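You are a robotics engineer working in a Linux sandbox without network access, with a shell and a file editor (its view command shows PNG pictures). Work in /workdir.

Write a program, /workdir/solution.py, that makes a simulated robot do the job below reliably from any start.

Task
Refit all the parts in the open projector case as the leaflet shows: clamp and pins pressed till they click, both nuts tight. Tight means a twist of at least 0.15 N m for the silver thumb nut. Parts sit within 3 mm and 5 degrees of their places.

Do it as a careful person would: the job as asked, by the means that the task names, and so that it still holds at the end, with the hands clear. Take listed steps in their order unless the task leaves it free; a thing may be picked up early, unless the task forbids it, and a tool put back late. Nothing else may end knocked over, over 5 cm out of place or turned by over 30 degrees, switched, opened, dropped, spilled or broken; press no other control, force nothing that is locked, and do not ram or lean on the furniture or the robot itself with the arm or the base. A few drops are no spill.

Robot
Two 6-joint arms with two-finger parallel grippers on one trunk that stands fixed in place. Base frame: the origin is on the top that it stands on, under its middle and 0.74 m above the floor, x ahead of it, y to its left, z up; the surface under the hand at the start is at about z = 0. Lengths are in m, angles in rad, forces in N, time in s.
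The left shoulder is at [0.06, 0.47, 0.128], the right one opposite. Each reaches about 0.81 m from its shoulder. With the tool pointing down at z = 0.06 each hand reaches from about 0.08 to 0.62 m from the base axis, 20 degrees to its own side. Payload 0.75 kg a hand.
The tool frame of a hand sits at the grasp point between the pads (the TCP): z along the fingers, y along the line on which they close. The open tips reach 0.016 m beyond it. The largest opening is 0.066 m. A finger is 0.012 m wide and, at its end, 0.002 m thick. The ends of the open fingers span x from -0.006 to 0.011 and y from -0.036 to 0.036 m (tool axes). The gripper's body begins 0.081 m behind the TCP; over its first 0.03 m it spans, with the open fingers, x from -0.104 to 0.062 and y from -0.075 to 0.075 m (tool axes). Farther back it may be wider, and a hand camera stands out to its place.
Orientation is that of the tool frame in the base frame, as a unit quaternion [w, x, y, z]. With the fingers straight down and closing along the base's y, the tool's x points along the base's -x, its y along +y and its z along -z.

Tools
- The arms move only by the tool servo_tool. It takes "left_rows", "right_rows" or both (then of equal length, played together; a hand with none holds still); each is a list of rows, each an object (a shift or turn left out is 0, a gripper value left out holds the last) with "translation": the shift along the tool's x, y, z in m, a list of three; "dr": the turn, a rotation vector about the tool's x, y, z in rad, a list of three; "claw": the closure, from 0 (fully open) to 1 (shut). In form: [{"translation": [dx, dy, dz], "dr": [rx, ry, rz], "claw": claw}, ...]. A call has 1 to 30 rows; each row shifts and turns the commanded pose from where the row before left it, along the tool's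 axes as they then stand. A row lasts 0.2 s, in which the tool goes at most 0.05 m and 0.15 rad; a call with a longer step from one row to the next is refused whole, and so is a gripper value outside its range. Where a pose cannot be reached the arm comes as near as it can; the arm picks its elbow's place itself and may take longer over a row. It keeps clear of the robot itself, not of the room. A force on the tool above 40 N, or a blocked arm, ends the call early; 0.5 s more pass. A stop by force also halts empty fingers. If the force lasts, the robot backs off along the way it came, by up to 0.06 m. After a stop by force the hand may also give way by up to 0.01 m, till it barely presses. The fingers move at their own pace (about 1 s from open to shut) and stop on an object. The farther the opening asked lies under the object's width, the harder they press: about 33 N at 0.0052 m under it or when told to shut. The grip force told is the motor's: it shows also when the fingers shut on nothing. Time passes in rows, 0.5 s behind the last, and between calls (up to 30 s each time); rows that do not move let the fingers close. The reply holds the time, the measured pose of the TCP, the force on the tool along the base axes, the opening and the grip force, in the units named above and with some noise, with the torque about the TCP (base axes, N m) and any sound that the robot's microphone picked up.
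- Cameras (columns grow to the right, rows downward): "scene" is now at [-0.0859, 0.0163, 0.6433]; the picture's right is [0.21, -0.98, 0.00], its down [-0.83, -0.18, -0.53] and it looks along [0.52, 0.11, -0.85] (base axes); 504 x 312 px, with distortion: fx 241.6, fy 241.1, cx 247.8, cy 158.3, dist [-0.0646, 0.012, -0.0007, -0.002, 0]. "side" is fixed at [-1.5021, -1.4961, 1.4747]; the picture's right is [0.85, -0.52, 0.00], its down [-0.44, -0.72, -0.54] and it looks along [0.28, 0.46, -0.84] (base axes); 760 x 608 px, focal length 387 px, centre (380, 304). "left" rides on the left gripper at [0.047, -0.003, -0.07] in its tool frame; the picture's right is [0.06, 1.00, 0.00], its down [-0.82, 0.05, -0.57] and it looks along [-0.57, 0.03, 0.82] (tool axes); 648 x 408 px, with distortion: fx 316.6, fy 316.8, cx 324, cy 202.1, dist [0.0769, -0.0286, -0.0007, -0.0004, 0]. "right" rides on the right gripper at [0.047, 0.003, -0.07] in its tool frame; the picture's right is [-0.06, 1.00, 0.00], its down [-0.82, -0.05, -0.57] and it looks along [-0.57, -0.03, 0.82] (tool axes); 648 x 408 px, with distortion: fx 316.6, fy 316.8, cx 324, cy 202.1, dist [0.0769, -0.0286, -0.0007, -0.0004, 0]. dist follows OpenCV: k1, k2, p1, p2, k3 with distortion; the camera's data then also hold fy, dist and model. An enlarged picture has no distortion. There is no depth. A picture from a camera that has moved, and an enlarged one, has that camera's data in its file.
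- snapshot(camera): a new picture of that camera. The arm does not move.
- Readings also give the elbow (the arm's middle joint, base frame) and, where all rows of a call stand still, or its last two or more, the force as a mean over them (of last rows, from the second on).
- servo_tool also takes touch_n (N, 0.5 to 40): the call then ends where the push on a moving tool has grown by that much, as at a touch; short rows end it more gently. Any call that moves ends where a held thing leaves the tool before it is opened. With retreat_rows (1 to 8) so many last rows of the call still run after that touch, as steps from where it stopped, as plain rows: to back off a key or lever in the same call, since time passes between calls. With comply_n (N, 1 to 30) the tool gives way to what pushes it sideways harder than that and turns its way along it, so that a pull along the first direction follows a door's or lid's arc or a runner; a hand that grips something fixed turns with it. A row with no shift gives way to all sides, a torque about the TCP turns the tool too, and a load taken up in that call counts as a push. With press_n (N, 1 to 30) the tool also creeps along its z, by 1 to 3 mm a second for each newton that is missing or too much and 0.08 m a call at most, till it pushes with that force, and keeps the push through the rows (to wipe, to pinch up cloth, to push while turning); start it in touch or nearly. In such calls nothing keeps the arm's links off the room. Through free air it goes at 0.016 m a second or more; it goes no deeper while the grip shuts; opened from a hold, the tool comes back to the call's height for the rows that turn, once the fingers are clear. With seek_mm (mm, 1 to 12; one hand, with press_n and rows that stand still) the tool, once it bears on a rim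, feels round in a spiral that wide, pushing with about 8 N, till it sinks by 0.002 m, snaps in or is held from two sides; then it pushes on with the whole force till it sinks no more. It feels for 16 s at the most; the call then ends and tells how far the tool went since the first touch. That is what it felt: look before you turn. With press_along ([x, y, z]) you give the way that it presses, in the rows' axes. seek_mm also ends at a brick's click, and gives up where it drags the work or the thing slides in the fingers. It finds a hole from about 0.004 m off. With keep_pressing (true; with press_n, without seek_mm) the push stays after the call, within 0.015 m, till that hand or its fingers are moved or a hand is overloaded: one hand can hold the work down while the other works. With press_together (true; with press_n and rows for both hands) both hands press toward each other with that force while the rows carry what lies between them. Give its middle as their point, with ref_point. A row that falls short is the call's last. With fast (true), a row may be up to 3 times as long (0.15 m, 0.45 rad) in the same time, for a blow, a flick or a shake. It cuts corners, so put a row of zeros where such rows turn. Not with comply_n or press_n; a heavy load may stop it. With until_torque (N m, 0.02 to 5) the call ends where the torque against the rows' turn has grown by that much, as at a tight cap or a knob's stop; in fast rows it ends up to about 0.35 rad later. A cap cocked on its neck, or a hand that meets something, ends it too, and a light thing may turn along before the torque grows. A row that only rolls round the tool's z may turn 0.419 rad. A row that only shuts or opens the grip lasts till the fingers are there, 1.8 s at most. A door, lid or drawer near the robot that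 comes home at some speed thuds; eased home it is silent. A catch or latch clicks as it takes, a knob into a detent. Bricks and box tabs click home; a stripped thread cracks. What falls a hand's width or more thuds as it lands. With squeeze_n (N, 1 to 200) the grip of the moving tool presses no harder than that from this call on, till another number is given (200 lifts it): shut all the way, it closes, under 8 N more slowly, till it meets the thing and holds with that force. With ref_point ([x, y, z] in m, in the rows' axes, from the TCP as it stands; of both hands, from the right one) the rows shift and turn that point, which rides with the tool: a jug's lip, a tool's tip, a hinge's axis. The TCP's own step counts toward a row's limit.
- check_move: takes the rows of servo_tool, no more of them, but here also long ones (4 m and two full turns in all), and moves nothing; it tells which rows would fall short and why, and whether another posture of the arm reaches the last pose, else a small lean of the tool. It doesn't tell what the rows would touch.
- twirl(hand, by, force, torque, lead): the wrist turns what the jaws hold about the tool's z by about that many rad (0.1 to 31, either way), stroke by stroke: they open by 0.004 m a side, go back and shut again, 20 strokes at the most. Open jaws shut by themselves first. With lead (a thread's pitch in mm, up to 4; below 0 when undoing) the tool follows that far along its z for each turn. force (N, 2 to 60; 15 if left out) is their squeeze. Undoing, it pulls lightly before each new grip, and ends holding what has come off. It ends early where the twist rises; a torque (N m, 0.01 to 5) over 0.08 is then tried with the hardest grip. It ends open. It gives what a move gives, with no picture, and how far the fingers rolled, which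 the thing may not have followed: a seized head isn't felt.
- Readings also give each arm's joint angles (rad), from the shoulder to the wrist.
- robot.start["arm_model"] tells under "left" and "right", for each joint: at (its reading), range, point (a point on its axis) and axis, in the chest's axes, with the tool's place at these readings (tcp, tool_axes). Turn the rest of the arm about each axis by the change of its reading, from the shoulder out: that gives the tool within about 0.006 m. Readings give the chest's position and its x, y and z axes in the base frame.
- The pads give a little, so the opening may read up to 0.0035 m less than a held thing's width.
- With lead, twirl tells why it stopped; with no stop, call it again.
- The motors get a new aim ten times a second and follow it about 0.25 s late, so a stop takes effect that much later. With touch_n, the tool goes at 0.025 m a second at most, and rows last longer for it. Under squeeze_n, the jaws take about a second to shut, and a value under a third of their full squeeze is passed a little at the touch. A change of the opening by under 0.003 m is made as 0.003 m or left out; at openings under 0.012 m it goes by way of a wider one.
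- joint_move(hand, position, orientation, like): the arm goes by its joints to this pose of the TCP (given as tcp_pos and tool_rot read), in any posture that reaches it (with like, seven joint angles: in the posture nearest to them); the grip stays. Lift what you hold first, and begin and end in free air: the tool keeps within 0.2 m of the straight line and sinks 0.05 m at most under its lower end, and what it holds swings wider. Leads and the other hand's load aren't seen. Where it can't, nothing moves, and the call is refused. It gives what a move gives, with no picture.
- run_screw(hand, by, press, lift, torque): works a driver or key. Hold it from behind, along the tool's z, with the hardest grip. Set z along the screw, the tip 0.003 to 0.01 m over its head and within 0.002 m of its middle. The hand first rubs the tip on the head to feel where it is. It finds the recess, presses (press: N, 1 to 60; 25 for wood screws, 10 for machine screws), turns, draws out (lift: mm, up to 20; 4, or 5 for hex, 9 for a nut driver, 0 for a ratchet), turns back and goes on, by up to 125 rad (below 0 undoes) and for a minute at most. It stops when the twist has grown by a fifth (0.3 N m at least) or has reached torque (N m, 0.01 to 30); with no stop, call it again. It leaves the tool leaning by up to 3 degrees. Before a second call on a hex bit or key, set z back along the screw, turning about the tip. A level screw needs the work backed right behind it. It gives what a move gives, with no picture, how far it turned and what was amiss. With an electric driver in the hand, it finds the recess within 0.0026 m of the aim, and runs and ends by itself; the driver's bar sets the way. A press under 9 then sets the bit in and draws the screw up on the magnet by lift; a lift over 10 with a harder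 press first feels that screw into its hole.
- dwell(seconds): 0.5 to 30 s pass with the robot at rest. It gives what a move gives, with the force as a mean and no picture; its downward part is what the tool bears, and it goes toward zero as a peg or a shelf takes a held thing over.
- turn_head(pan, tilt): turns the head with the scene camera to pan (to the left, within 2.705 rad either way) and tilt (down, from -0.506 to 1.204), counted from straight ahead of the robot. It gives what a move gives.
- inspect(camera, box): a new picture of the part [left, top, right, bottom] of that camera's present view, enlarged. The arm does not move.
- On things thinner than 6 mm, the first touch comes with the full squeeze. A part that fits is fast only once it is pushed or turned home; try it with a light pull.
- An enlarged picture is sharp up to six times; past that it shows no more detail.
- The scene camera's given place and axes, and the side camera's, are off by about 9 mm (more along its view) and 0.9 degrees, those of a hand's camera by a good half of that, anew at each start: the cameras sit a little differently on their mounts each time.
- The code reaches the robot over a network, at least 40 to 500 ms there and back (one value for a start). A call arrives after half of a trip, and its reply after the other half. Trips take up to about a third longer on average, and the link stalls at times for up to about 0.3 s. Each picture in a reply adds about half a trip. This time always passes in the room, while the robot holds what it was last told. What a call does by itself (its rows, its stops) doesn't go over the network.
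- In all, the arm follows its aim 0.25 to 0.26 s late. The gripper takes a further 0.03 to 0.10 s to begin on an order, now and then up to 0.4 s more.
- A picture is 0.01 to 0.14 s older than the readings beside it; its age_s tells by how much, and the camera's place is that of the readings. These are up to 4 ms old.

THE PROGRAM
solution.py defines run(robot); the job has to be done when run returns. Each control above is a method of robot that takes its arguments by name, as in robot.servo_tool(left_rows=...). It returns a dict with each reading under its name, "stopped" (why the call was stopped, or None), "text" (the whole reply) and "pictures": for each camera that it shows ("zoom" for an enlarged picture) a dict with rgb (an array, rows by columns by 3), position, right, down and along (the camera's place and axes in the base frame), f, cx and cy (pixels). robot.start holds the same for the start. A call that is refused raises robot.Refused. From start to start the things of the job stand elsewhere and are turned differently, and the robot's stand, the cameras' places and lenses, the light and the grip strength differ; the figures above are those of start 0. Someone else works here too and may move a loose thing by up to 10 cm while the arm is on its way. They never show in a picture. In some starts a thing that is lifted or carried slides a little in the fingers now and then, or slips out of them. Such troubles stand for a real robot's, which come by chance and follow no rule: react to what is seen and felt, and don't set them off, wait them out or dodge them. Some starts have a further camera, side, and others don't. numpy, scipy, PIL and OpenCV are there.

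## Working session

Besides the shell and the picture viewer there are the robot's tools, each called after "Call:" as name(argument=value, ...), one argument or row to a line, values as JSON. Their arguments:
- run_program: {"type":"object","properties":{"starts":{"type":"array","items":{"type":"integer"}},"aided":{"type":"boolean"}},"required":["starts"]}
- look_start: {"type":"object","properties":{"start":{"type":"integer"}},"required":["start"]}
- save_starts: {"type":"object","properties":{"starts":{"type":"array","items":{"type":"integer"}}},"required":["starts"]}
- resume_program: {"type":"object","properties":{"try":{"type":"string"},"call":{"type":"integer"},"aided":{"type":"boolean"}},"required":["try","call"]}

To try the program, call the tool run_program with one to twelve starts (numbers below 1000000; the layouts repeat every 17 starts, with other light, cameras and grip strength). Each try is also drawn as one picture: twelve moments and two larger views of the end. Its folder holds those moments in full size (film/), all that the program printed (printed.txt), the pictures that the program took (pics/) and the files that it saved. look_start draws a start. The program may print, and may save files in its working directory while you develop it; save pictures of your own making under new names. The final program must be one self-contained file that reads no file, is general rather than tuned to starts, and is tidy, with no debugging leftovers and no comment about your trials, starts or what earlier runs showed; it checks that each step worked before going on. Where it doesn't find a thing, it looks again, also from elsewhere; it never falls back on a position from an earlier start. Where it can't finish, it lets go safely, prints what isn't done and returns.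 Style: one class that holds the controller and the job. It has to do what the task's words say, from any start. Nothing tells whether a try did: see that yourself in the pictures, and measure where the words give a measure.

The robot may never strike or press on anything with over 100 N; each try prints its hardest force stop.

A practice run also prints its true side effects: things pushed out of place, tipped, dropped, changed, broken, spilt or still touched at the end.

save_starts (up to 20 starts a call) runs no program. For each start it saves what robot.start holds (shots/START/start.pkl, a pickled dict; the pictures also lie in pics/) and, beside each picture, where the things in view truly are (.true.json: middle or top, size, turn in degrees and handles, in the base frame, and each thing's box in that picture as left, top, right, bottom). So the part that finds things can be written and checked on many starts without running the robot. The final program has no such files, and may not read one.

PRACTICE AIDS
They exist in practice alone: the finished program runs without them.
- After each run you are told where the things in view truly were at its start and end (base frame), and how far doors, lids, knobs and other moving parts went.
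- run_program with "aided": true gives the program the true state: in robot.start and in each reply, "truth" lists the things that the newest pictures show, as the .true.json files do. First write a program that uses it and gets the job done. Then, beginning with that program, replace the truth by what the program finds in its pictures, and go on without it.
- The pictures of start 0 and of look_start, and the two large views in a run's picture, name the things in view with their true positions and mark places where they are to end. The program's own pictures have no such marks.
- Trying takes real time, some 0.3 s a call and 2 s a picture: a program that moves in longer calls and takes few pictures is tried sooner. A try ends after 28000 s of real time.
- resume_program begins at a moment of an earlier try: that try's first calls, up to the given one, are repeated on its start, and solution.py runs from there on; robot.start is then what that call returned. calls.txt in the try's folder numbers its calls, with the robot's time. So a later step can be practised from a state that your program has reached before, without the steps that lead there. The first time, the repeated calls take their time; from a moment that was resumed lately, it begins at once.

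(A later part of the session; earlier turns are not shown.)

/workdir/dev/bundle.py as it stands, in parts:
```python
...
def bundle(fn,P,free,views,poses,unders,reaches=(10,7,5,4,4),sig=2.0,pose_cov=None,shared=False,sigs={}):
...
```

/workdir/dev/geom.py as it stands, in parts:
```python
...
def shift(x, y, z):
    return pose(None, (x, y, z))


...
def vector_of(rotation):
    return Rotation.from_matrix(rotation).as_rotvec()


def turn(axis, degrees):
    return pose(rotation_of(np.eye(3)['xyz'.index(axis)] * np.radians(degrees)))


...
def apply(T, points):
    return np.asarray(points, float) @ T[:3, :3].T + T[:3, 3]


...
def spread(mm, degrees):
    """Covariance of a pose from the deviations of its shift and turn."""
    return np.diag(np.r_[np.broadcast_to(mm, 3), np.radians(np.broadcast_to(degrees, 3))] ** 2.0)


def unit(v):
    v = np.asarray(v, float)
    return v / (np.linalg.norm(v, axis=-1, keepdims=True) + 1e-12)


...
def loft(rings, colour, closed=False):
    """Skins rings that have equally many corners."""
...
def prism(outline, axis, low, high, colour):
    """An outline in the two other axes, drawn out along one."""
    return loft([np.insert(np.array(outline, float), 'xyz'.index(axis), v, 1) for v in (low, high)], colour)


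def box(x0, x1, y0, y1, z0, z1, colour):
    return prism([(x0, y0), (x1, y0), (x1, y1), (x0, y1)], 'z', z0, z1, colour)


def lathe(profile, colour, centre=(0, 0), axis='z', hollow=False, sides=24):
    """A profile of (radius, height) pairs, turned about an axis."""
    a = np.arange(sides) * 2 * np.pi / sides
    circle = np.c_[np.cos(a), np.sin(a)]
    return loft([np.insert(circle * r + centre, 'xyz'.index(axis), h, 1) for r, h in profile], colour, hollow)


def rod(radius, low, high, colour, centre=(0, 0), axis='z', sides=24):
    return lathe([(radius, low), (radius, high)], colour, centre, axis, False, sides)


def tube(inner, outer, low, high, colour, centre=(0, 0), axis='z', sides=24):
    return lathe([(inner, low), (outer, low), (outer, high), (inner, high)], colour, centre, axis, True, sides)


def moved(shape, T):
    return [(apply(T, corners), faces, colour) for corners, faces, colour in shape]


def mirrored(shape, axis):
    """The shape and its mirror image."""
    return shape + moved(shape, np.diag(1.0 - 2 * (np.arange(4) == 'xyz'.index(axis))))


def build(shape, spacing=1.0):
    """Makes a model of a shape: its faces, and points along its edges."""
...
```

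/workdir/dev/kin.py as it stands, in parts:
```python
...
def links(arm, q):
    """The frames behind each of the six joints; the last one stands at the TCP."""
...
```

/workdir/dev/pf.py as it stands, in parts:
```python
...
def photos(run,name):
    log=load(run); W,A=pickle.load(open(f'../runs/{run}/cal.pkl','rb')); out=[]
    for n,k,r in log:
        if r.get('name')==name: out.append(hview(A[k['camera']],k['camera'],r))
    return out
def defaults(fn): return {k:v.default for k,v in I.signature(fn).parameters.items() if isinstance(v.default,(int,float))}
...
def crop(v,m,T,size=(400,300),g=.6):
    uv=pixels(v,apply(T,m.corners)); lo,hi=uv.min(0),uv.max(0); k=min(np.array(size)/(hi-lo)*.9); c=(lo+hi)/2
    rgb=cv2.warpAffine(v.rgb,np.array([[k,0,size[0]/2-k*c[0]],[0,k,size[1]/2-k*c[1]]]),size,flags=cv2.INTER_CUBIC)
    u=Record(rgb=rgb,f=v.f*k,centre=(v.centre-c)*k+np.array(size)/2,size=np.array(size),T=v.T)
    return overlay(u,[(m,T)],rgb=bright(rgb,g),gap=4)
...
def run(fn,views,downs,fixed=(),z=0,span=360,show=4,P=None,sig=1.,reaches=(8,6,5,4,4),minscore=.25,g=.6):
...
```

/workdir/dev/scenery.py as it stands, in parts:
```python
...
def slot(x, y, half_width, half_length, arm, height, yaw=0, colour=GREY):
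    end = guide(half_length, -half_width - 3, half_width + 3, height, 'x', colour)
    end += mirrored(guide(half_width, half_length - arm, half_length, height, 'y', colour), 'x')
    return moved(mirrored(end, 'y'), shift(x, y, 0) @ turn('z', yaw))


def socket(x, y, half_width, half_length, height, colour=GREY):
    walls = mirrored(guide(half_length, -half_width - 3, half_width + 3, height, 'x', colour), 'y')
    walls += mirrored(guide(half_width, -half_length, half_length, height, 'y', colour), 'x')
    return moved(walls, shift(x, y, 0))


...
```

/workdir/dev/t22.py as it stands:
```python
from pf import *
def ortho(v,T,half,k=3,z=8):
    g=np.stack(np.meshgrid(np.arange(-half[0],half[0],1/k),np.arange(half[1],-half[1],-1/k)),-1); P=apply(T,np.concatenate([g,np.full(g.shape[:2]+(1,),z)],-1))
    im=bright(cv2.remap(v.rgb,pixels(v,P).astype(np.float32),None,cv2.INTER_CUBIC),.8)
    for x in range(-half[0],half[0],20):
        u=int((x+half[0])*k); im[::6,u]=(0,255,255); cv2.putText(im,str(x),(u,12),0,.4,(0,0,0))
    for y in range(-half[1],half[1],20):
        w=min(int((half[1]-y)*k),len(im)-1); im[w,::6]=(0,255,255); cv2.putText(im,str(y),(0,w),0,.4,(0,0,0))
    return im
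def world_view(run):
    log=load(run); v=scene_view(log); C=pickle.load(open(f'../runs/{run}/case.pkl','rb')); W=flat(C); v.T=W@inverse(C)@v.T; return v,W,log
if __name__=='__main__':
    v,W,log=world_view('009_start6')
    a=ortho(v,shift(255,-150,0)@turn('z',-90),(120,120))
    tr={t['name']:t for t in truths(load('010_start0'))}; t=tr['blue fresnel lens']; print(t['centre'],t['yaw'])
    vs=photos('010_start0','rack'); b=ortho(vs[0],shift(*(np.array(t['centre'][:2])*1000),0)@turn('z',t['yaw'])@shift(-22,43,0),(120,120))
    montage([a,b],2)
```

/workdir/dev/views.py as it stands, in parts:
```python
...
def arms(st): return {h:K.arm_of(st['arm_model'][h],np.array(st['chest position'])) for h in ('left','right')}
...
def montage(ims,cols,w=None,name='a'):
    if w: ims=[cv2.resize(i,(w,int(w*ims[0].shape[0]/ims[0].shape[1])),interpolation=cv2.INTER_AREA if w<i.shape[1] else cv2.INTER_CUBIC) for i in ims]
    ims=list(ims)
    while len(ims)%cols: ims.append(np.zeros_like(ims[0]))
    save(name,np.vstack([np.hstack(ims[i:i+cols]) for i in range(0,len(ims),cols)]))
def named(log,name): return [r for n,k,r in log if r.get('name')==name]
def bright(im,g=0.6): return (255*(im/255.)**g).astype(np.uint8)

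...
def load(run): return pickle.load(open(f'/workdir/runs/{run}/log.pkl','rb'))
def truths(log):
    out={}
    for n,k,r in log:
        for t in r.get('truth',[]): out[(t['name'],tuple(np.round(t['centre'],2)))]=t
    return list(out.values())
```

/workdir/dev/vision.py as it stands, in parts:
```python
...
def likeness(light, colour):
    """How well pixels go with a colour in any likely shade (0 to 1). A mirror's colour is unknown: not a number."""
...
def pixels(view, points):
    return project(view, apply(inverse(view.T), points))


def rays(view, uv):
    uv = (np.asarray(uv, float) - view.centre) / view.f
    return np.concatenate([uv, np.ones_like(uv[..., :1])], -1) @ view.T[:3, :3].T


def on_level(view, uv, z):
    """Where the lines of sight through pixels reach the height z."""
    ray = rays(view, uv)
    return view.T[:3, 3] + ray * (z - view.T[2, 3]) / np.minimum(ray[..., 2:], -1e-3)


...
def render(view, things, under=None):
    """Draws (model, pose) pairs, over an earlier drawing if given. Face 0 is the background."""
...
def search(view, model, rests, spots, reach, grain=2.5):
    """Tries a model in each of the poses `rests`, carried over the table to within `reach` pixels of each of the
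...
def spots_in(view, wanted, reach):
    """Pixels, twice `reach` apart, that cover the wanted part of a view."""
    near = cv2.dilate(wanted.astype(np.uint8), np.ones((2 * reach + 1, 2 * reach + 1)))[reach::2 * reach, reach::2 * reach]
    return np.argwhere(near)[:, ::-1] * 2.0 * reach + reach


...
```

View /workdir/v/a.png

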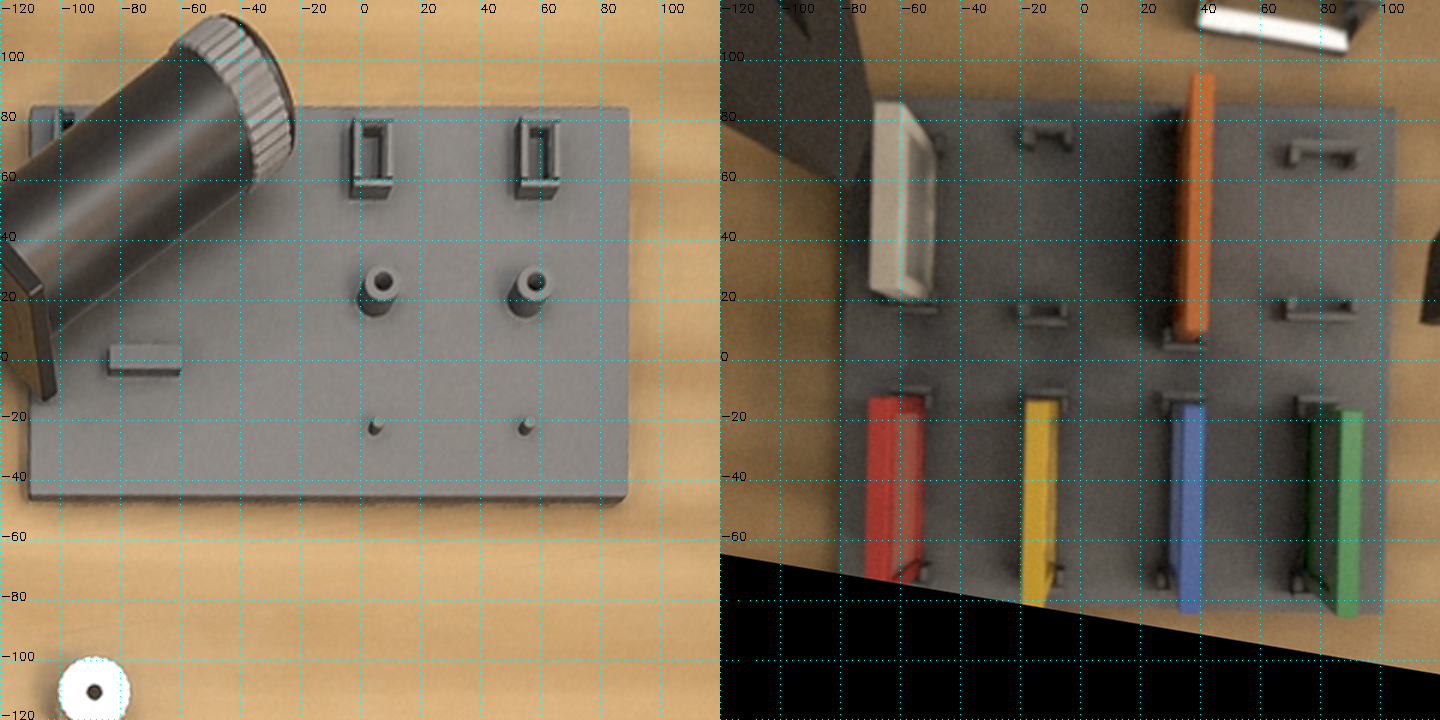

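```bash
cd /workdir/dev; cat > t23.py <<'E'
from t22 import *
def mat(X=100,Y=65,bx=-61.5,by=-21,bh=4,fy=53,fh=10,sx=41.5,sy=46.5,sh=12,px=41.3,py=2.5,pr=5.5,ph=10,ny=-41.5,nr=2,nh=6):
    s=box(-X,X,-Y,Y,-8,0,SLATE)+box(bx-12,bx+12,by-4,by+4,0,bh,SLATE)+slot(bx,fy,3.5,27.5,5,fh,90,SLATE)
    for k in(-1,1): s+=socket(sx+27.5*k,sy,3,8.5,sh,SLATE)+tube(2.7,pr,0,ph,SLATE,(px+25*k,py))+rod(nr,0,nh,SLATE,(px+25*k,ny),sides=12)
    return moved(s,shift(0,0,8))
def rack(X=92,Y=86,p=22,y1=-43,y2=43,h=10,arm=4):
    s=box(-X,X,-Y,Y,-8,0,SLATE)
    for k,(w,l) in zip((3,1,-1,-3),((8,25.5),(3.5,36.5),(4.5,29.5),(4.5,26.5))): s+=slot(k*p,y1,3.5,29.5,arm,h,0,SLATE)+slot(k*p,y2,w,l,arm,h,0,SLATE)
    return moved(s,shift(0,0,8))
vs=photos('010_start0','mat')
def loc(views,m,T0):
    out=[]
    for v in views:
        c=search(v,m,[T0@turn('z',a) for a in range(-6,7,2)],pixels(v,apply(T0,[m.middle])),70,2)
        out.append(fit([v],m,c[0][1],spread(5,2),(16,10,6,4)))
    print([round(float(r.score),2) for r in out]); return [r.T for r in out]
v,W,log=world_view('010_start0'); m=build(mat())
c=search(v,m,[turn('z',a) for a in range(0,360,4)],pixels(v,np.array([[250.,-130,8]])),120,3); T0=c[0][1]; print(c[0][0],T0[:3,3],np.degrees(vector_of(T0[:3,:3])))
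po=loc(vs,m,T0); P=defaults(mat); P,po=bundle(mat,P,[k for k in P if k!='X'],vs,po,[None]*len(vs),sig=1.5,pose_cov=spread(1,.3),reaches=(10,8,6,4))
ims=[crop(vs[i],build(mat(**P)),po[i],(700,500),.7) for i in (1,3)]
vs=photos('010_start0','rack')+photos('010_start9','rack'); po=[]
for s in (0,9):
    t={t['name']:t for t in truths(load(f'010_start{s}'))}['blue fresnel lens']
    po+=loc(photos(f'010_start{s}','rack'),build(rack()),shift(*(np.array(t['centre'][:2])*1000),0)@turn('z',t['yaw'])@shift(-22,43,0))
P=defaults(rack); P,po=bundle(rack,P,[k for k in P if k!='p'],vs,po,[None]*len(vs),sig=1.5,pose_cov=spread(1,.3),reaches=(10,8,6,4))
ims+=[crop(vs[i],build(rack(**P)),po[i],(700,500),.7) for i in (2,8)]
montage(ims,2)
for s in range(17):
    import json,glob
    for f in glob.glob(f'../shots/{s}/pics/*scene.true.json')[:1]:
        j=json.load(open(f)); j=j if isinstance(j,list) else j.get('things',j)
        if s==0: print([t['name'] for t in j])
E
time python t23.py | grep -v '^reach'
```

```text
0.5648074 [ 262.4385 -163.0522    0.    ] [ -0.  -0. -92.]
[0.55, 0.56, 0.57, 0.48, 0.53, 0.62, 0.51]
Y=64.73 bx=-61.99 by=-21.80 bh=6.16? fy=52.17 fh=8.30? sx=40.02 sy=45.25 sh=8.25 px=40.19 py=0.38 pr=5.73 ph=11.24? ny=-42.81? nr=1.74 nh=6.03?
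[0.43, 0.24, 0.22, 0.35, 0.44, 0.34]
[0.55, 0.41, 0.46, 0.39, 0.48, 0.29]
X=91.40 Y=84.50 y1=-44.58 y2=41.14 h=11.83 arm=3.84
['open projector case', 'blue fresnel lens', 'red heat glass', 'green picture panel', 'yellow fresnel lens', 'orange folding mirror', 'white air filter', 'cooling fan', 'brown power board', 'finned lamp block', 'light funnel', 'lens barrel', 'optics cover', 'green main board', 'round speaker', 'round speaker']
real	0m7.491s
user	0m9.056s
sys	0m0.225s
```

View /workdir/v/a.png

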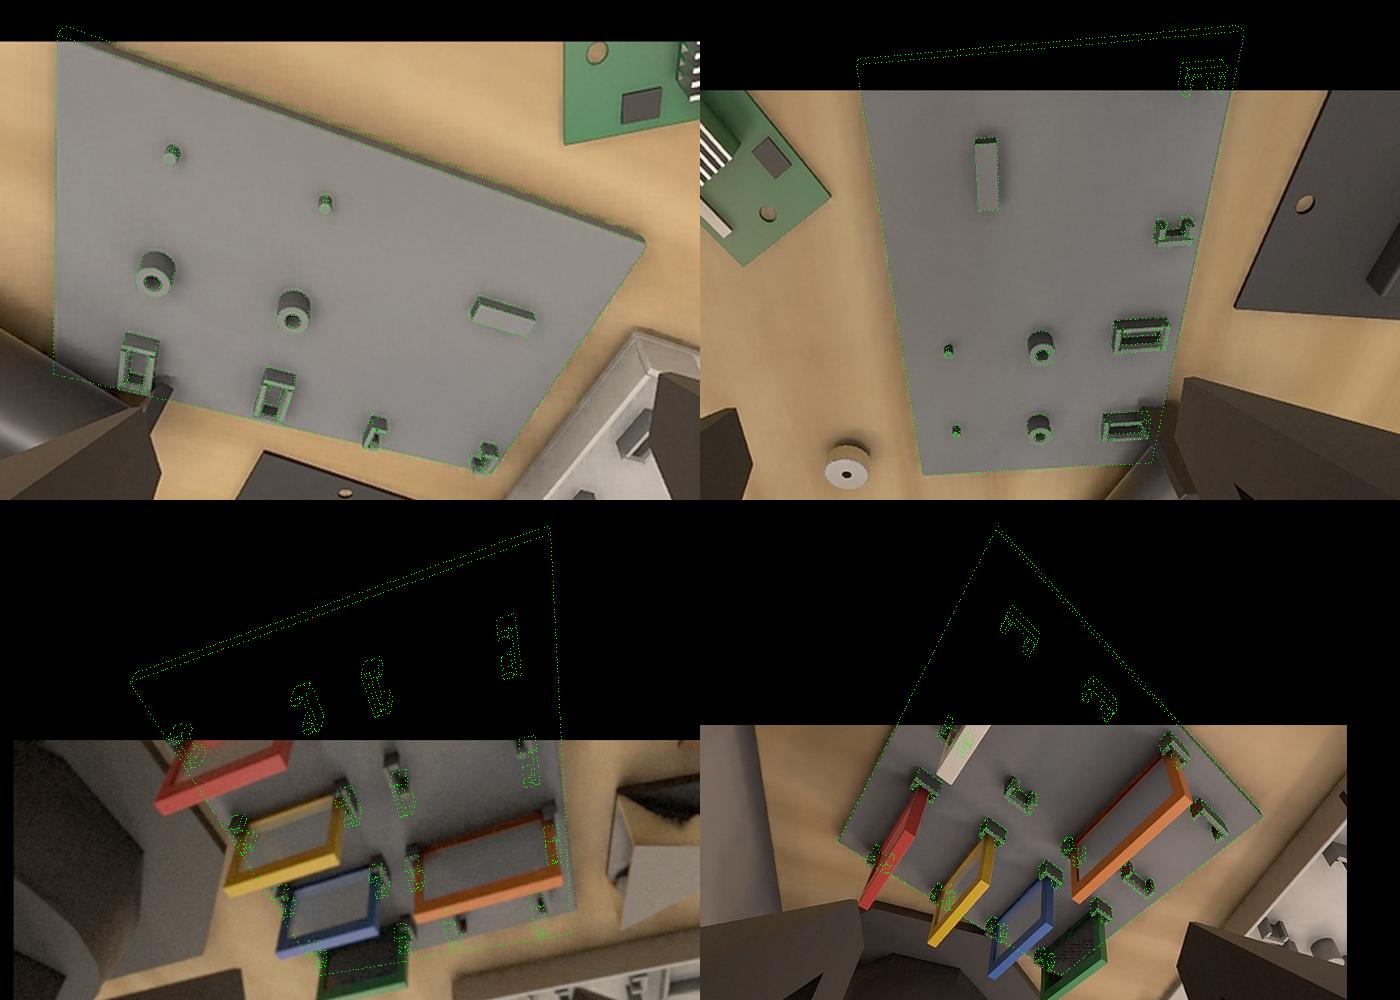

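```bash
cd /workdir/dev; cat > t24.py <<'E'
from t22 import *
from pm import BK
def barrel(r=23,rr=23.3,y0=-84,y1=-98,rn=23,rf=20.5,yf=-102,ri=19,zc=29,xc=0):
    c=(xc,zc)
    return box(-27,27,-3,3,0,54,BK)+rod(r,y0,-3,BK,c,'y',48)+rod(rr,y1,y0,(100,95,92),c,'y',48)+lathe([(ri,y1),(rn,y1),(rf,yf),(ri,yf)],BK,c,'y',True,48)
ims=[]
for R in ('010_start9','010_start10','007_start6'): ims+=run(barrel,photos(R,'barrel'),[(0,-.03,-1),(.2,0,-1),(-.2,0,-1)],['yf'],show=2,minscore=.45)
def leaflet(w=150,h=300,lean=12): return moved(box(0,1,-w,w,0,h,(205,185,165)),turn('y',lean))
m=build(leaflet(),3)
for s in (6,0,7):
    v,W,log=world_view(f'009_start{s}'); uv=np.indices(v.size[::-1]//8).transpose(1,2,0)[...,::-1]*8.
    spots=spots_in(v,likeness(v.light[::8,::8],(205,185,165))[:60]>.6,10)*8
    c=search(v,m,[turn('z',a) for a in range(-60,61,4)],spots,80,5); T=c[0][1]
    P,po=bundle(leaflet,defaults(leaflet),['w','h','lean'],[v],[T],[None],sig=10,pose_cov=spread((10,10,.01),(.01,.01,3)),reaches=(30,20,10,5))
    print(s,c[0][0],po[0][:3,3],np.degrees(vector_of(po[0][:3,:3])),W[:2,3]); ims.append(crop(v,build(leaflet(**P)),po[0],g=1))
l=load('009_start6')[0][2]['pictures']; print(l.keys())
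ims.append(cv2.resize(cv2.imread('../start0/pics/000_side.png')[200:440,250:570,::-1],(400,300),interpolation=cv2.INTER_CUBIC))
montage(ims,4)
E
time python t24.py | grep -v '^reach'
```

```text
barrel [0.7, 0.71, 0.75, 0.67, 0.66, 0.65, 0.76]
  reach 4 score 0.703 1702
  r=23.05 rr=23.10 y0=-83.93 y1=-98.13 rn=22.94? rf=20.50? ri=20.34? zc=29.41 xc=0.30
    (45, 43, 42) 211648 [[27, 22, 18], [38, 33, 30], [70, 64, 57]]
    (100, 95, 92) 26896 [[78, 72, 67], [100, 94, 88], [115, 109, 104]]
   low z [-0.8, -1.1, -1.2, -1.2, -1.9, -1.5, -2.0]
barrel [0.58, 0.54, 0.57, 0.54, 0.61]
  reach 4 score 0.633 1192
  r=23.10 rr=23.42 y0=-83.96 y1=-98.30 rn=23.54? rf=21.08? ri=19.20? zc=29.17? xc=0.51
    (45, 43, 42) 147530 [[28, 24, 19], [37, 32, 28], [56, 50, 47]]
    (100, 95, 92) 16590 [[86, 79, 72], [104, 97, 91], [114, 107, 100]]
   low z [4.6, 7.6, 8.4, 6.9, 6.7]
barrel [0.65, 0.58, 0.74, 0.8, 0.59, 0.59, 0.68, 0.63]
  reach 4 score 0.686 2329
  r=23.23 rr=23.18 y0=-84.11 y1=-98.19 rn=23.17? rf=20.68 ri=18.56? zc=29.46 xc=-0.15
    (45, 43, 42) 316656 [[27, 23, 19], [40, 34, 30], [68, 60, 54]]
    (100, 95, 92) 49701 [[76, 68, 62], [102, 92, 86], [121, 110, 103]]
   low z [-0.6, -0.6, -1.9, -1.5, -0.6, -0.2, -1.0, -0.4]
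w=156.06? h=291.18? lean=30.10?
6 0.5965096 [586.1437 231.1186  -0.0001] [-0.0002  0.     -0.6346] [351.1644 160.0895]
w=144.39? h=296.21? lean=21.05?
0 0.65730006 [566.1884 153.326    0.    ] [ 0.0006 -0.     -1.3071] [360.2486 110.1964]
w=158.11? h=291.95? lean=14.82?
7 0.5315238 [252.1022 261.1078   0.    ] [0.0034 0.0001 1.5748] [366.6113 282.7935]
dict_keys(['scene', 'right', 'left', 'side'])
real	0m24.772s
user	0m27.904s
sys	0m0.275s
```

View /workdir/v/a.png

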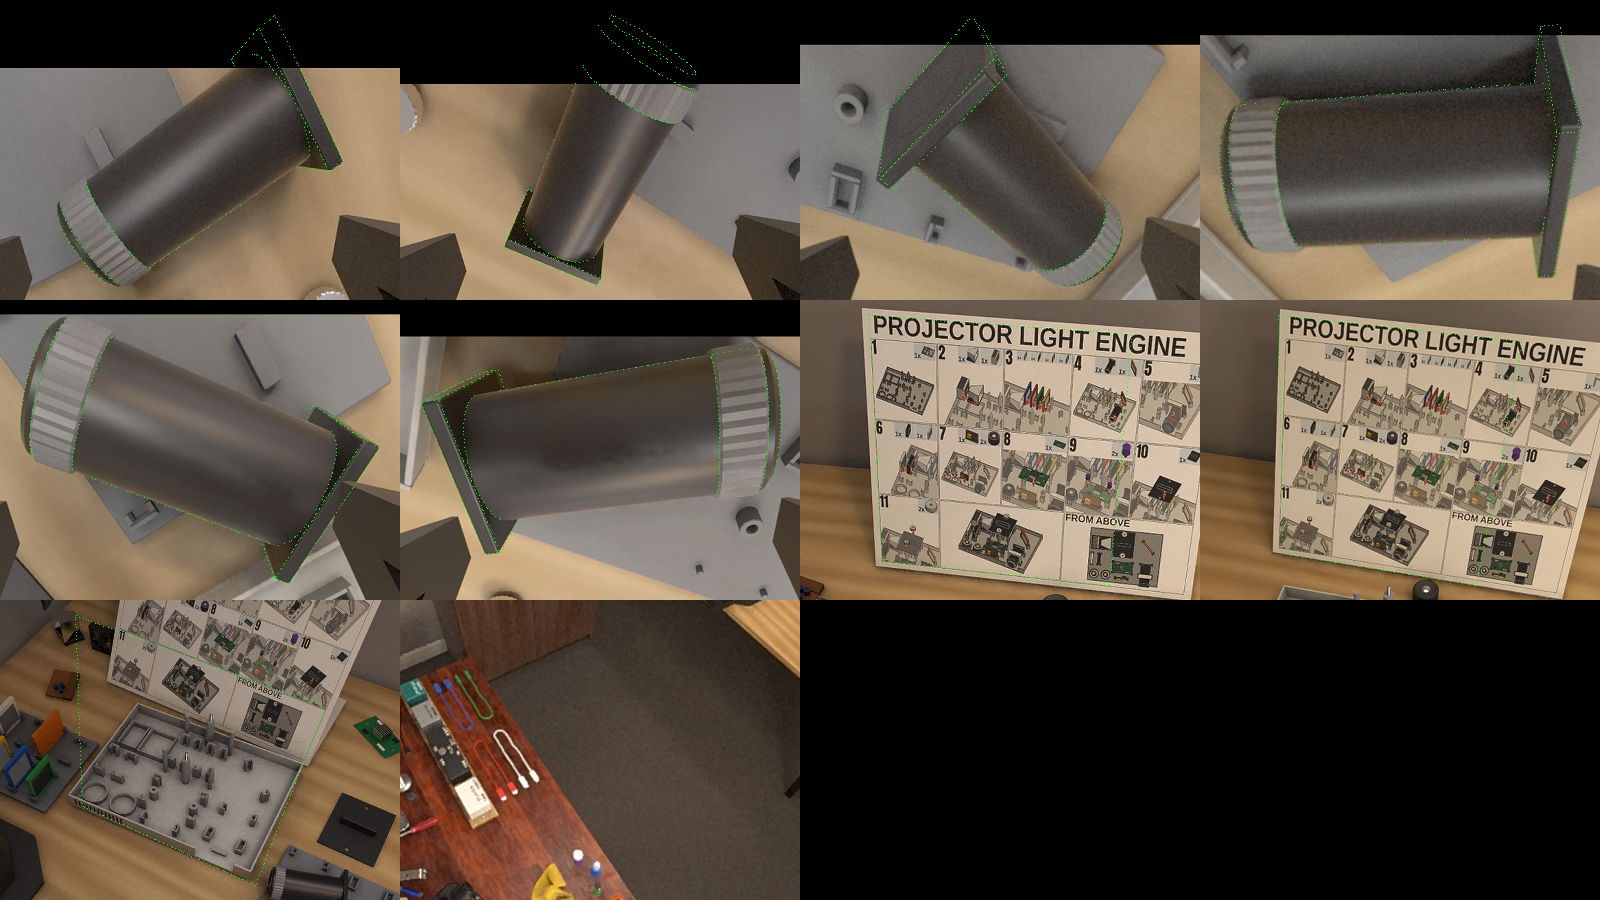

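```bash
cd /workdir/dev; cat > t25.py <<'E'
from t22 import *
v,W,log=world_view('009_start6')
a,b=on_level(v,np.array([[676,417.],[1135,468]]),0); print(a,b,np.linalg.norm(a-b))
u=unit(b-a); r=rays(v,[1189.,82]); o=v.T[:3,3]; t=((b-o)@u)/(r@u); p=o+t*r-b; print(p,np.linalg.norm(p),np.degrees(np.arctan2(p[0],p[2])))
def leaflet(w=np.linalg.norm(a-b)/2,h=np.linalg.norm(p),lean=np.degrees(np.arctan2(p[0],p[2]))): return moved(box(0,3,-w,w,0,h,(205,185,165)),turn('y',lean))
m=build(leaflet(),3); ims=[]
for run in [f'009_start{s}' for s in range(9)]+['010_start9','010_start10']:
    v,W,log=world_view(run); under=render(v,[(CASE,W)])
    spots=spots_in(v,likeness(v.light[::8,::8],(205,185,165))[:60]>.6,10)*8
    c=search(v,m,[turn('z',a) for a in range(-40,41,3)],spots,80,5); r=max((fit([v],m,T,spread((10,10,.01),(.01,.01,3)),(16,8,4),[under]) for s,T in c[:3]),key=lambda r:r.score)
    print(run,'%.2f %.2f'%(c[0][0],r.score),r.T[:2,3].round(),np.degrees(vector_of(r.T[:3,:3])[2]).round(1),W[:2,3].round(),np.degrees(vector_of(W[:3,:3])[2]).round())
    im=v.rgb.copy(); cv2.polylines(im,[cv2.convexHull(pixels(v,apply(r.T,m.corners)).astype(np.int32))],True,(0,255,0),4); ims.append(im[:,:])
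montage(ims,3,w=560)
E
time python t25.py
```

```text
[579.876  391.9509   0.    ] [573.1165 -32.3669   0.    ] 424.3716107375477
[180.1373  -2.8697 247.0916] 305.79722242563133 36.09319282283317
009_start0 0.74 0.52 [571. 101.] -2.4 [360. 110.] -92.0
009_start1 0.62 0.61 [573. 288.] -0.4 [346. 278.] -89.0
009_start2 0.62 0.59 [590. 277.] -0.1 [420. 271.] 83.0
009_start3 0.46 0.64 [581. 114.] -0.6 [258. 128.] -177.0
009_start4 0.65 0.60 [556. 151.] -1.8 [381. 145.] -96.0
009_start5 0.56 0.64 [569. 160.] -0.3 [257. 161.] 26.0
009_start6 0.66 0.58 [575. 180.] -1.1 [351. 160.] -90.0
009_start7 0.45 0.69 [519. 339.] -0.1 [367. 283.] -87.0
009_start8 0.57 0.54 [575. 172.] -0.4 [375. 130.] 3.0
010_start9 0.47 0.53 [587. 135.] 0.8 [271. 168.] -179.0
010_start10 0.49 0.51 [574. 225.] 0.9 [318. 230.] -91.0
real	0m29.493s
user	0m37.488s
sys	0m0.682s
```

View /workdir/v/a.png

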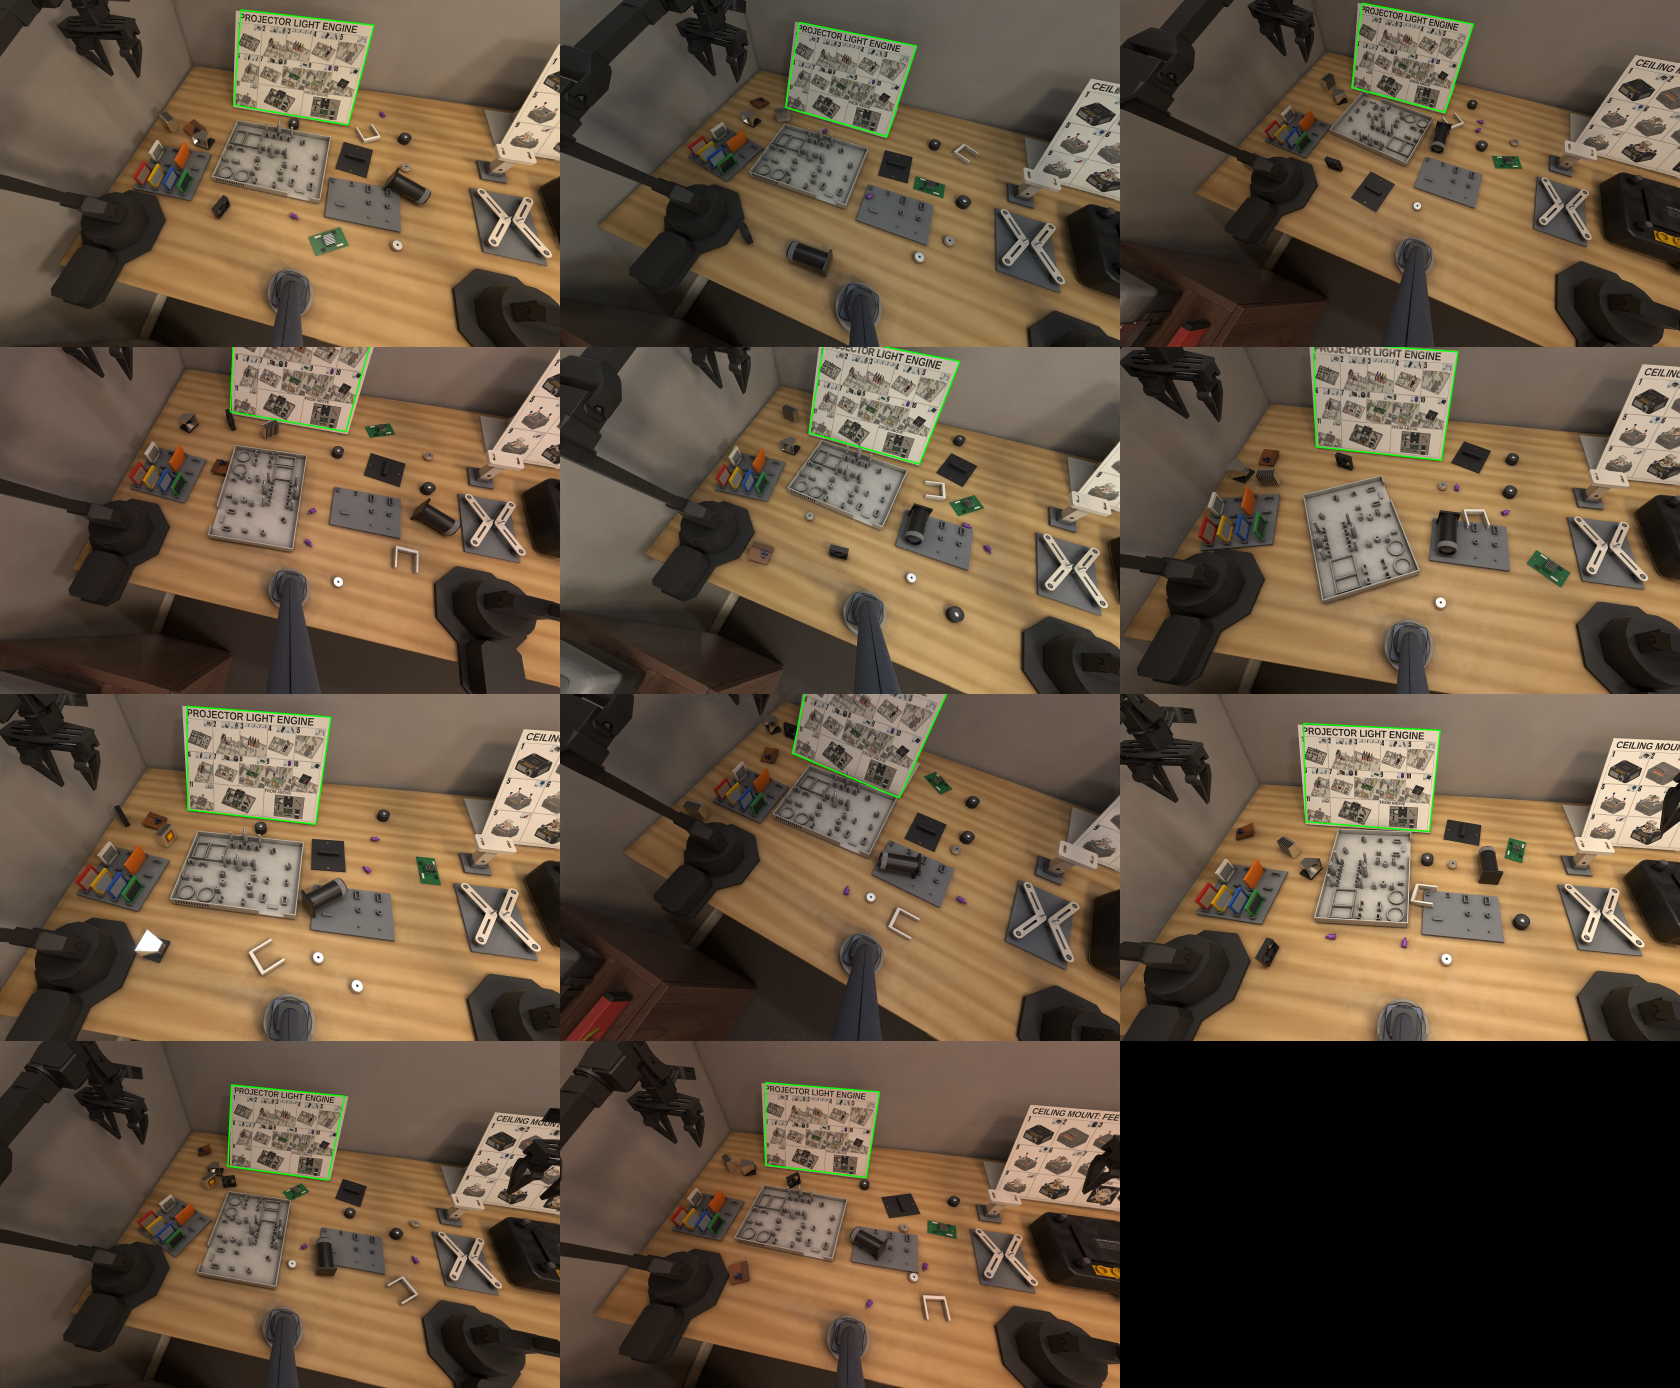

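```bash
cd /workdir/dev; cat > scenery.py <<'E'
from geom import *


# ---------------------------------------------------------------- the case and what stands around it

GREY, SLATE, BLACK, PAPER, MIRROR = (160, 153, 145), (105, 105, 107), (46, 42, 39), (205, 185, 165), (np.nan,) * 3
FLOOR = 8.0


def guide(inner, low, high, height, axis, colour):
    """A wall with a chamfer that leads a part in."""
    return prism([(inner, 0), (inner + 3, 0), (inner + 3, height), (inner + 1.2, height), (inner, height - 2)],
                 axis, low, high, colour)


def slot(x, y, half_width, half_length, arm, height, yaw=0, colour=GREY):
    end = guide(half_length, -half_width - 3, half_width + 3, height, 'x', colour)
    end += mirrored(guide(half_width, half_length - arm, half_length, height, 'y', colour), 'x')
    return moved(mirrored(end, 'y'), shift(x, y, 0) @ turn('z', yaw))


def socket(x, y, half_width, half_length, height, colour=GREY):
    walls = mirrored(guide(half_length, -half_width - 3, half_width + 3, height, 'x', colour), 'y')
    walls += mirrored(guide(half_width, -half_length, half_length, height, 'y', colour), 'x')
    return moved(walls, shift(x, y, 0))


def case_shape():
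    """The case, with its origin in the middle of its floor's upper face."""
    shape = box(-160, 160, -118, 118, -4.8, 0, GREY) + mirrored(box(157, 160, -115, 115, 0, 19.5, GREY), 'x')
    for x0, x1, y in ((-160, 160, 115), (-160, 67.5, -118), (132.5, 160, -118)):
        shape += box(x0, x1, y, y + 3, 0, 19.5, GREY)
    for x in (-45, -21, 3, 27):
        shape += slot(x, 55, 3.5, 29.5, 6, 22)
    shape += slot(100, 55, 3.5, 36.5, 6, 22, 45) + slot(-145, -18, 4.5, 26.5, 6, 20) + slot(-112, -18, 8, 25.5, 6, 18)
    shape += slot(-5, -94, 4.5, 29.5, 4, 16, 90) + slot(100, -22, 3.5, 27.5, 5, 18, 90)
    shape += socket(-133, 55, 15.5, 26.5, 12) + socket(-87, 55, 22.5, 26.5, 10) + box(88, 112, -100, -92, 0, 5.7, GREY)
    shape += socket(72.5, -75, 3, 8.5, 12) + socket(127.5, -75, 3, 8.5, 12)
    for x in (-131, -78):
        shape += lathe([(18.6, 0), (21.9, 0), (21.9, 9), (19.5, 9), (18.6, 8.2)], GREY, (x, -85), hollow=True)
    corner = guide(46.5, 18.5, 29.5, 25, 'y', GREY) + guide(26.5, 36.5, 46.5, 25, 'x', GREY)
    corner += box(38.6, 46.5, 18.6, 26.5, 0, 19.8, GREY)
    shape += moved(mirrored(mirrored(corner, 'y') + tube(2.7, 7.5, 0, 19.6, GREY, (36, 0)), 'x'), shift(-5, -46, 0))
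    shape += moved(mirrored(mirrored(rod(4, 0, 53, GREY, (42, 42), sides=16), 'x'), 'y'), shift(-8, 55, 0))
    for y in (8, 102):
        shape += rod(7, 0, 53, GREY, (-9, y)) + lathe([(2.5, 53), (2.5, 67), (1.5, 68)], MIRROR, (-9, y), sides=16)
    return shape


def rack_shape():
    shape = box(-91.5, 91.5, -85, 85, -FLOOR, 0, SLATE)
    for x, size in ((66, (8, 25.5)), (22, (3.5, 36.5)), (-22, (4.5, 29.5)), (-66, (4.5, 26.5))):
        shape += slot(x, -44.5, 3.5, 29.5, 4, 12, 0, SLATE) + slot(x, 41.3, *size, 4, 12, 0, SLATE)
    return shape


def mat_shape():
    shape = box(-100, 100, -65, 65, -FLOOR, 0, SLATE) + box(-74, -50, -26, -18, 0, 6, SLATE)
    for side in (-1, 1):
        shape += socket(40 + 27.5 * side, 45, 3, 8.5, 8, SLATE) + tube(2.7, 5.7, 0, 11, SLATE, (40 + 25 * side, 0))
        shape += rod(1.8, 0, 6, SLATE, (40 + 25 * side, -43), sides=12)
    return shape + slot(-62, 52, 3.5, 27.5, 5, 8, 90, SLATE)


def leaflet_shape():
    return moved(box(0, 3, -213, 213, 0, 303, PAPER), turn('y', 35.5))


# ---------------------------------------------------------------- the parts

def frame_shape(colour, half_length=29, half_width=3, height=52, bar=6):
    rings = [[(x, s * (half_length - inset), height / 2 + t * (height / 2 - inset))
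              for s, t in ((-1, -1), (1, -1), (1, 1), (-1, 1))]
             for x, inset in ((-half_width, 0), (half_width, 0), (half_width, bar), (-half_width, bar))]
    return loft(rings, colour, closed=True)


def plate_shape(colour, pane=MIRROR):
    return frame_shape(colour) + box(-1, 1, -23, 23, 6, 46, pane)


def mirror_shape():
    orange = (215, 103, 28)
    return frame_shape(orange, 36, bar=5) + box(-1.3, 0, -31, 31, 5, 47, MIRROR) + box(0, 3, -31, 31, 5, 47, orange)


def filter_shape():
    return frame_shape((225, 208, 188), 26, 4, 50, 5) + box(-2, 2, -21, 21, 5, 45, (110, 100, 92))


def lamp_shape():
    shape = box(7.2, 13.5, -26, 26, 0, 50, MIRROR)
    for y in np.linspace(-26, 24.3, 11):
        shape += box(-15, 7.2, y, y + 1.7, 0, 50, MIRROR)
    return shape + box(13.5, 14.3, -16, 16, 12, 44, (150, 73, 22)) + box(14.3, 15, -9, 9, 19, 37, (245, 185, 8))


def funnel_shape():
    ends = [[(x, -w, low), (x, w, low), (x, w, high), (x, -w, high)] for x, w, low, high in
            ((-22, 11, 16.6, 38.6), (22, 26, 7.4, 48), (22, 25.4, 8, 47.4), (-22, 10.4, 17.2, 38))]
    return box(-22, 22, -26, 26, 0, 7, (36, 31, 27)) + loft(ends, MIRROR, closed=True)


def barrel_shape():
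    shape = box(-27, 27, -3, 3, 0, 54, BLACK) + rod(23, -84, -3, BLACK, (0, 29), 'y', 48)
    shape += rod(23.2, -98, -84, (102, 95, 89), (0, 29), 'y', 48)
    return shape + lathe([(19, -98), (23, -98), (20.6, -102), (19, -102)], BLACK, (0, 29), 'y', True, 48)


def clamp_shape():
    outline = [(-30, 0), (-25, 0), (-25, 52.2), (25, 52.2), (25, 0), (30, 0), (30, 61), (-30, 61)]
    return prism(outline, 'y', -7.6, 7.6, (215, 192, 168))


def fan_shape():
    a = np.arange(24) * np.pi / 12
    circle = np.c_[np.cos(a), np.sin(a)]
    square = circle / np.abs(circle).max(1, keepdims=True) * 25
    rings = [np.c_[np.full(24, x), ring + (0, 25)]
             for x, ring in ((-7.5, square), (7.5, square), (7.5, circle * 23.6), (-7.5, circle * 23.6))]
    return loft(rings, BLACK, closed=True) + rod(9, -6, 6, BLACK, (0, 25), 'x', 16)


def power_shape():
    brown = (128, 80, 52)
    shape = box(-2, 2, -29, 29, 17, 52, brown) + box(-4, 4, -29, 29, 0, 17, brown)
    for centre in ((-17, 23), (-7, 23), (-12, 34)):
        shape += rod(4, 2, 11, (52, 50, 76), centre, 'x', 16)
    return shape + box(-11, -2, 6, 22, 20, 34, (220, 180, 30))


def speaker_shape():
    profile = [(18, 0), (18, 22.8), (16.8, 24), (14.5, 24), (14, 23), (6, 23)]
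    return lathe(profile, BLACK, sides=48) + rod(6, 22, 23.2, (160, 150, 142))


def board_shape():
    shape = box(-46, 46, -26, 26, 0, 1.8, (52, 98, 58)) + box(-12, 12, -12, 12, 1.8, 4.5, MIRROR)
    for y in np.linspace(-12, 10.7, 7):
        shape += box(-12, 12, y, y + 1.3, 4.5, 18, MIRROR)
    half = rod(3.1, 0, 1.85, MIRROR, (36, 0), sides=16) + box(14, 32, -21, -16, 1.8, 4.4, (208, 187, 160))
    half += box(16, 28, 13, 22, 1.8, 3, (56, 53, 48))
    return shape + half + moved(half, turn('z', 180))


def pin_shape():
    return lathe([(0.8, -10), (2.25, -8.2), (2.25, 0), (6.8, 0), (6.8, 1.7), (6, 3.3), (6, 12.2), (6.9, 13.3),
                  (6.9, 15.1), (6.5, 15.5)], (106, 52, 118), sides=32)


def cover_shape():
    shape = box(-48, 48, -57, 57, 0, 2.5, BLACK) + box(-29.5, 29.5, -5, 5, 2.5, 18.5, BLACK)
    return shape + mirrored(rod(3.7, 0, 2.55, MIRROR, (0, 47), sides=16), 'y')


def nut_shape():
    return lathe([(2.55, 0), (11.8, 0), (11.8, 10.2), (11.2, 10.8), (2.55, 10.8)], MIRROR, hollow=True, sides=32)


# ---------------------------------------------------------------- the robot

DARK = (48, 42, 36)
TIP = np.array([3.2, 0, 16.5])


def finger_shape():
    """The finger on the tool's +y side with the gripper shut: a tip, and two struts with a hole between them."""
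    def section(x0, x1, z):
        inner, outer = (16.5 - z) * 0.102, min(1.4 + (16.5 - z) * 0.447, 25.8)
        return [(x0, inner, z), (x1, inner, z), (x1, outer, z), (x0, outer, z)]

    pieces = ([(-1.7, 8.2, 16.5), (-8, 11.6, -0.8)], [(-8, 1.9, -0.8), (-19.8, -9.9, -33), (-26.7, -16.8, -52)],
              [(1.9, 11.6, -0.8), (8.4, 18.9, -37.4), (18.6, 26.6, -46.5), (18.6, 26.6, -52)])
    return [loft([section(*s) for s in piece], DARK)[0] for piece in pieces] + box(-24, 24, -6, 28, -72, -52, DARK)


def palm_shape():
    """The rail, the camera, and the housing behind them."""
    shape = box(-21, 21, -75, 75, -100, -72, DARK) + box(35, 64, -24, 24, -125, -71, DARK)
    return shape + box(-104, 40, -28, 28, -135, -93, DARK) + box(-36, 36, -36, 36, -225, -100, DARK)


def link_shapes(arm):
    """The shapes that turn with an arm's first three joints."""
    upper = box(-26, 26, -48, 48, -26, 70, DARK) + box(-16, 16, -20, 20, 70, arm.upper[2], DARK)
    upper += box(-22, arm.upper[0] + 24, -46, 46, arm.upper[2] - 24, arm.upper[2] + 24, DARK)
    fore = box(-24, 24, -46, 46, -24, 50, DARK) + box(-24, 24, -26, 26, 50, arm.fore + 20, DARK)
    return [rod(68, -50, 25, DARK, sides=12), upper, fore]


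def foot_shape():
    """An arm's foot, about its first axis."""
    shape = moved(rod(106, 0, 22, DARK, sides=8), turn('z', 22.5)) + rod(72, 22, 80, DARK, sides=12)
    return shape + box(-190, -70, -52, 52, 0, 70, DARK)


def pole_shape():
    return rod(52, 0, 14, DARK, sides=12) + rod(34, 14, 520, DARK, sides=12)
E
cat > t26.py <<'E'
from t22 import *
ims=[]
for run in ('009_start3','009_start6'):
    v,W,log=world_view(run); st=named(log,'whole')[0]['state']; th=[(build(pole_shape(),4),np.eye(4))]
    for h,a in arms(log[0][2]).items():
        F=links(a,qof(a,st,h)); th+=[(build(s,4),T) for s,T in zip(link_shapes(a),F)]+[(build(palm_shape(),4),F[5]),(build(foot_shape(),4),shift(*a.shoulder[:2],0))]
        th+=[(build(mirrored(moved(finger_shape(),shift(0,33,0)),'y'),3),F[5])]
    im=bright(v.rgb,.6); d=render(v,th); o=d.owner[d.face]; e=cv2.morphologyEx((o+1).astype(np.uint8),cv2.MORPH_GRADIENT,np.ones((3,3)))>0; im[e]=(0,255,0); ims.append(im)
print(a)
montage(ims,2,w=900)
r=[r for n,k,r in log if n=='servo_tool'][0]; print(r.keys(),r['pictures'].keys(),r['wall'])
E
time python t26.py
```

```text
namespace(used=[0, 1, 3, 4, 5, 6], signs=array([1., 1., 1., 1., 1., 1.]), limits=array([[-3.0543,  3.0543],
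       [-1.8151,  1.2217],
       [ 0.0349,  3.1067],
       [-3.0543,  3.0543],
       [-1.8326,  2.1991],
       [-3.0543,  3.0543]]), shoulder=array([  60. , -470.1,  128.1]), upper=array([ 59.5568,  -0.0149, 300.0333]), fore=np.float64(300.0188483925772), reach=np.float64(199.71846736474026))
dict_keys(['stopped', 'text', 'time_s', 'left_tcp_pos', 'left_tool_rot', 'left_ft_force', 'left_moment', 'left_finger_gap', 'left_gripper_force', 'left_joint angles', 'left_elbow', 'right_tcp_pos', 'right_tool_rot', 'right_ft_force', 'right_moment', 'right_finger_gap', 'right_gripper_force', 'right_joint angles', 'right_elbow', "right joints allow a turn about the tool's z of", 'chest position', 'chest axes', 'head pan, tilt', 'truth', 'pictures', 'wall', 'state', 'cmd', 'qc']) dict_keys([]) 0.5613291263580322
real	0m2.665s
user	0m3.873s
sys	0m0.268s
```

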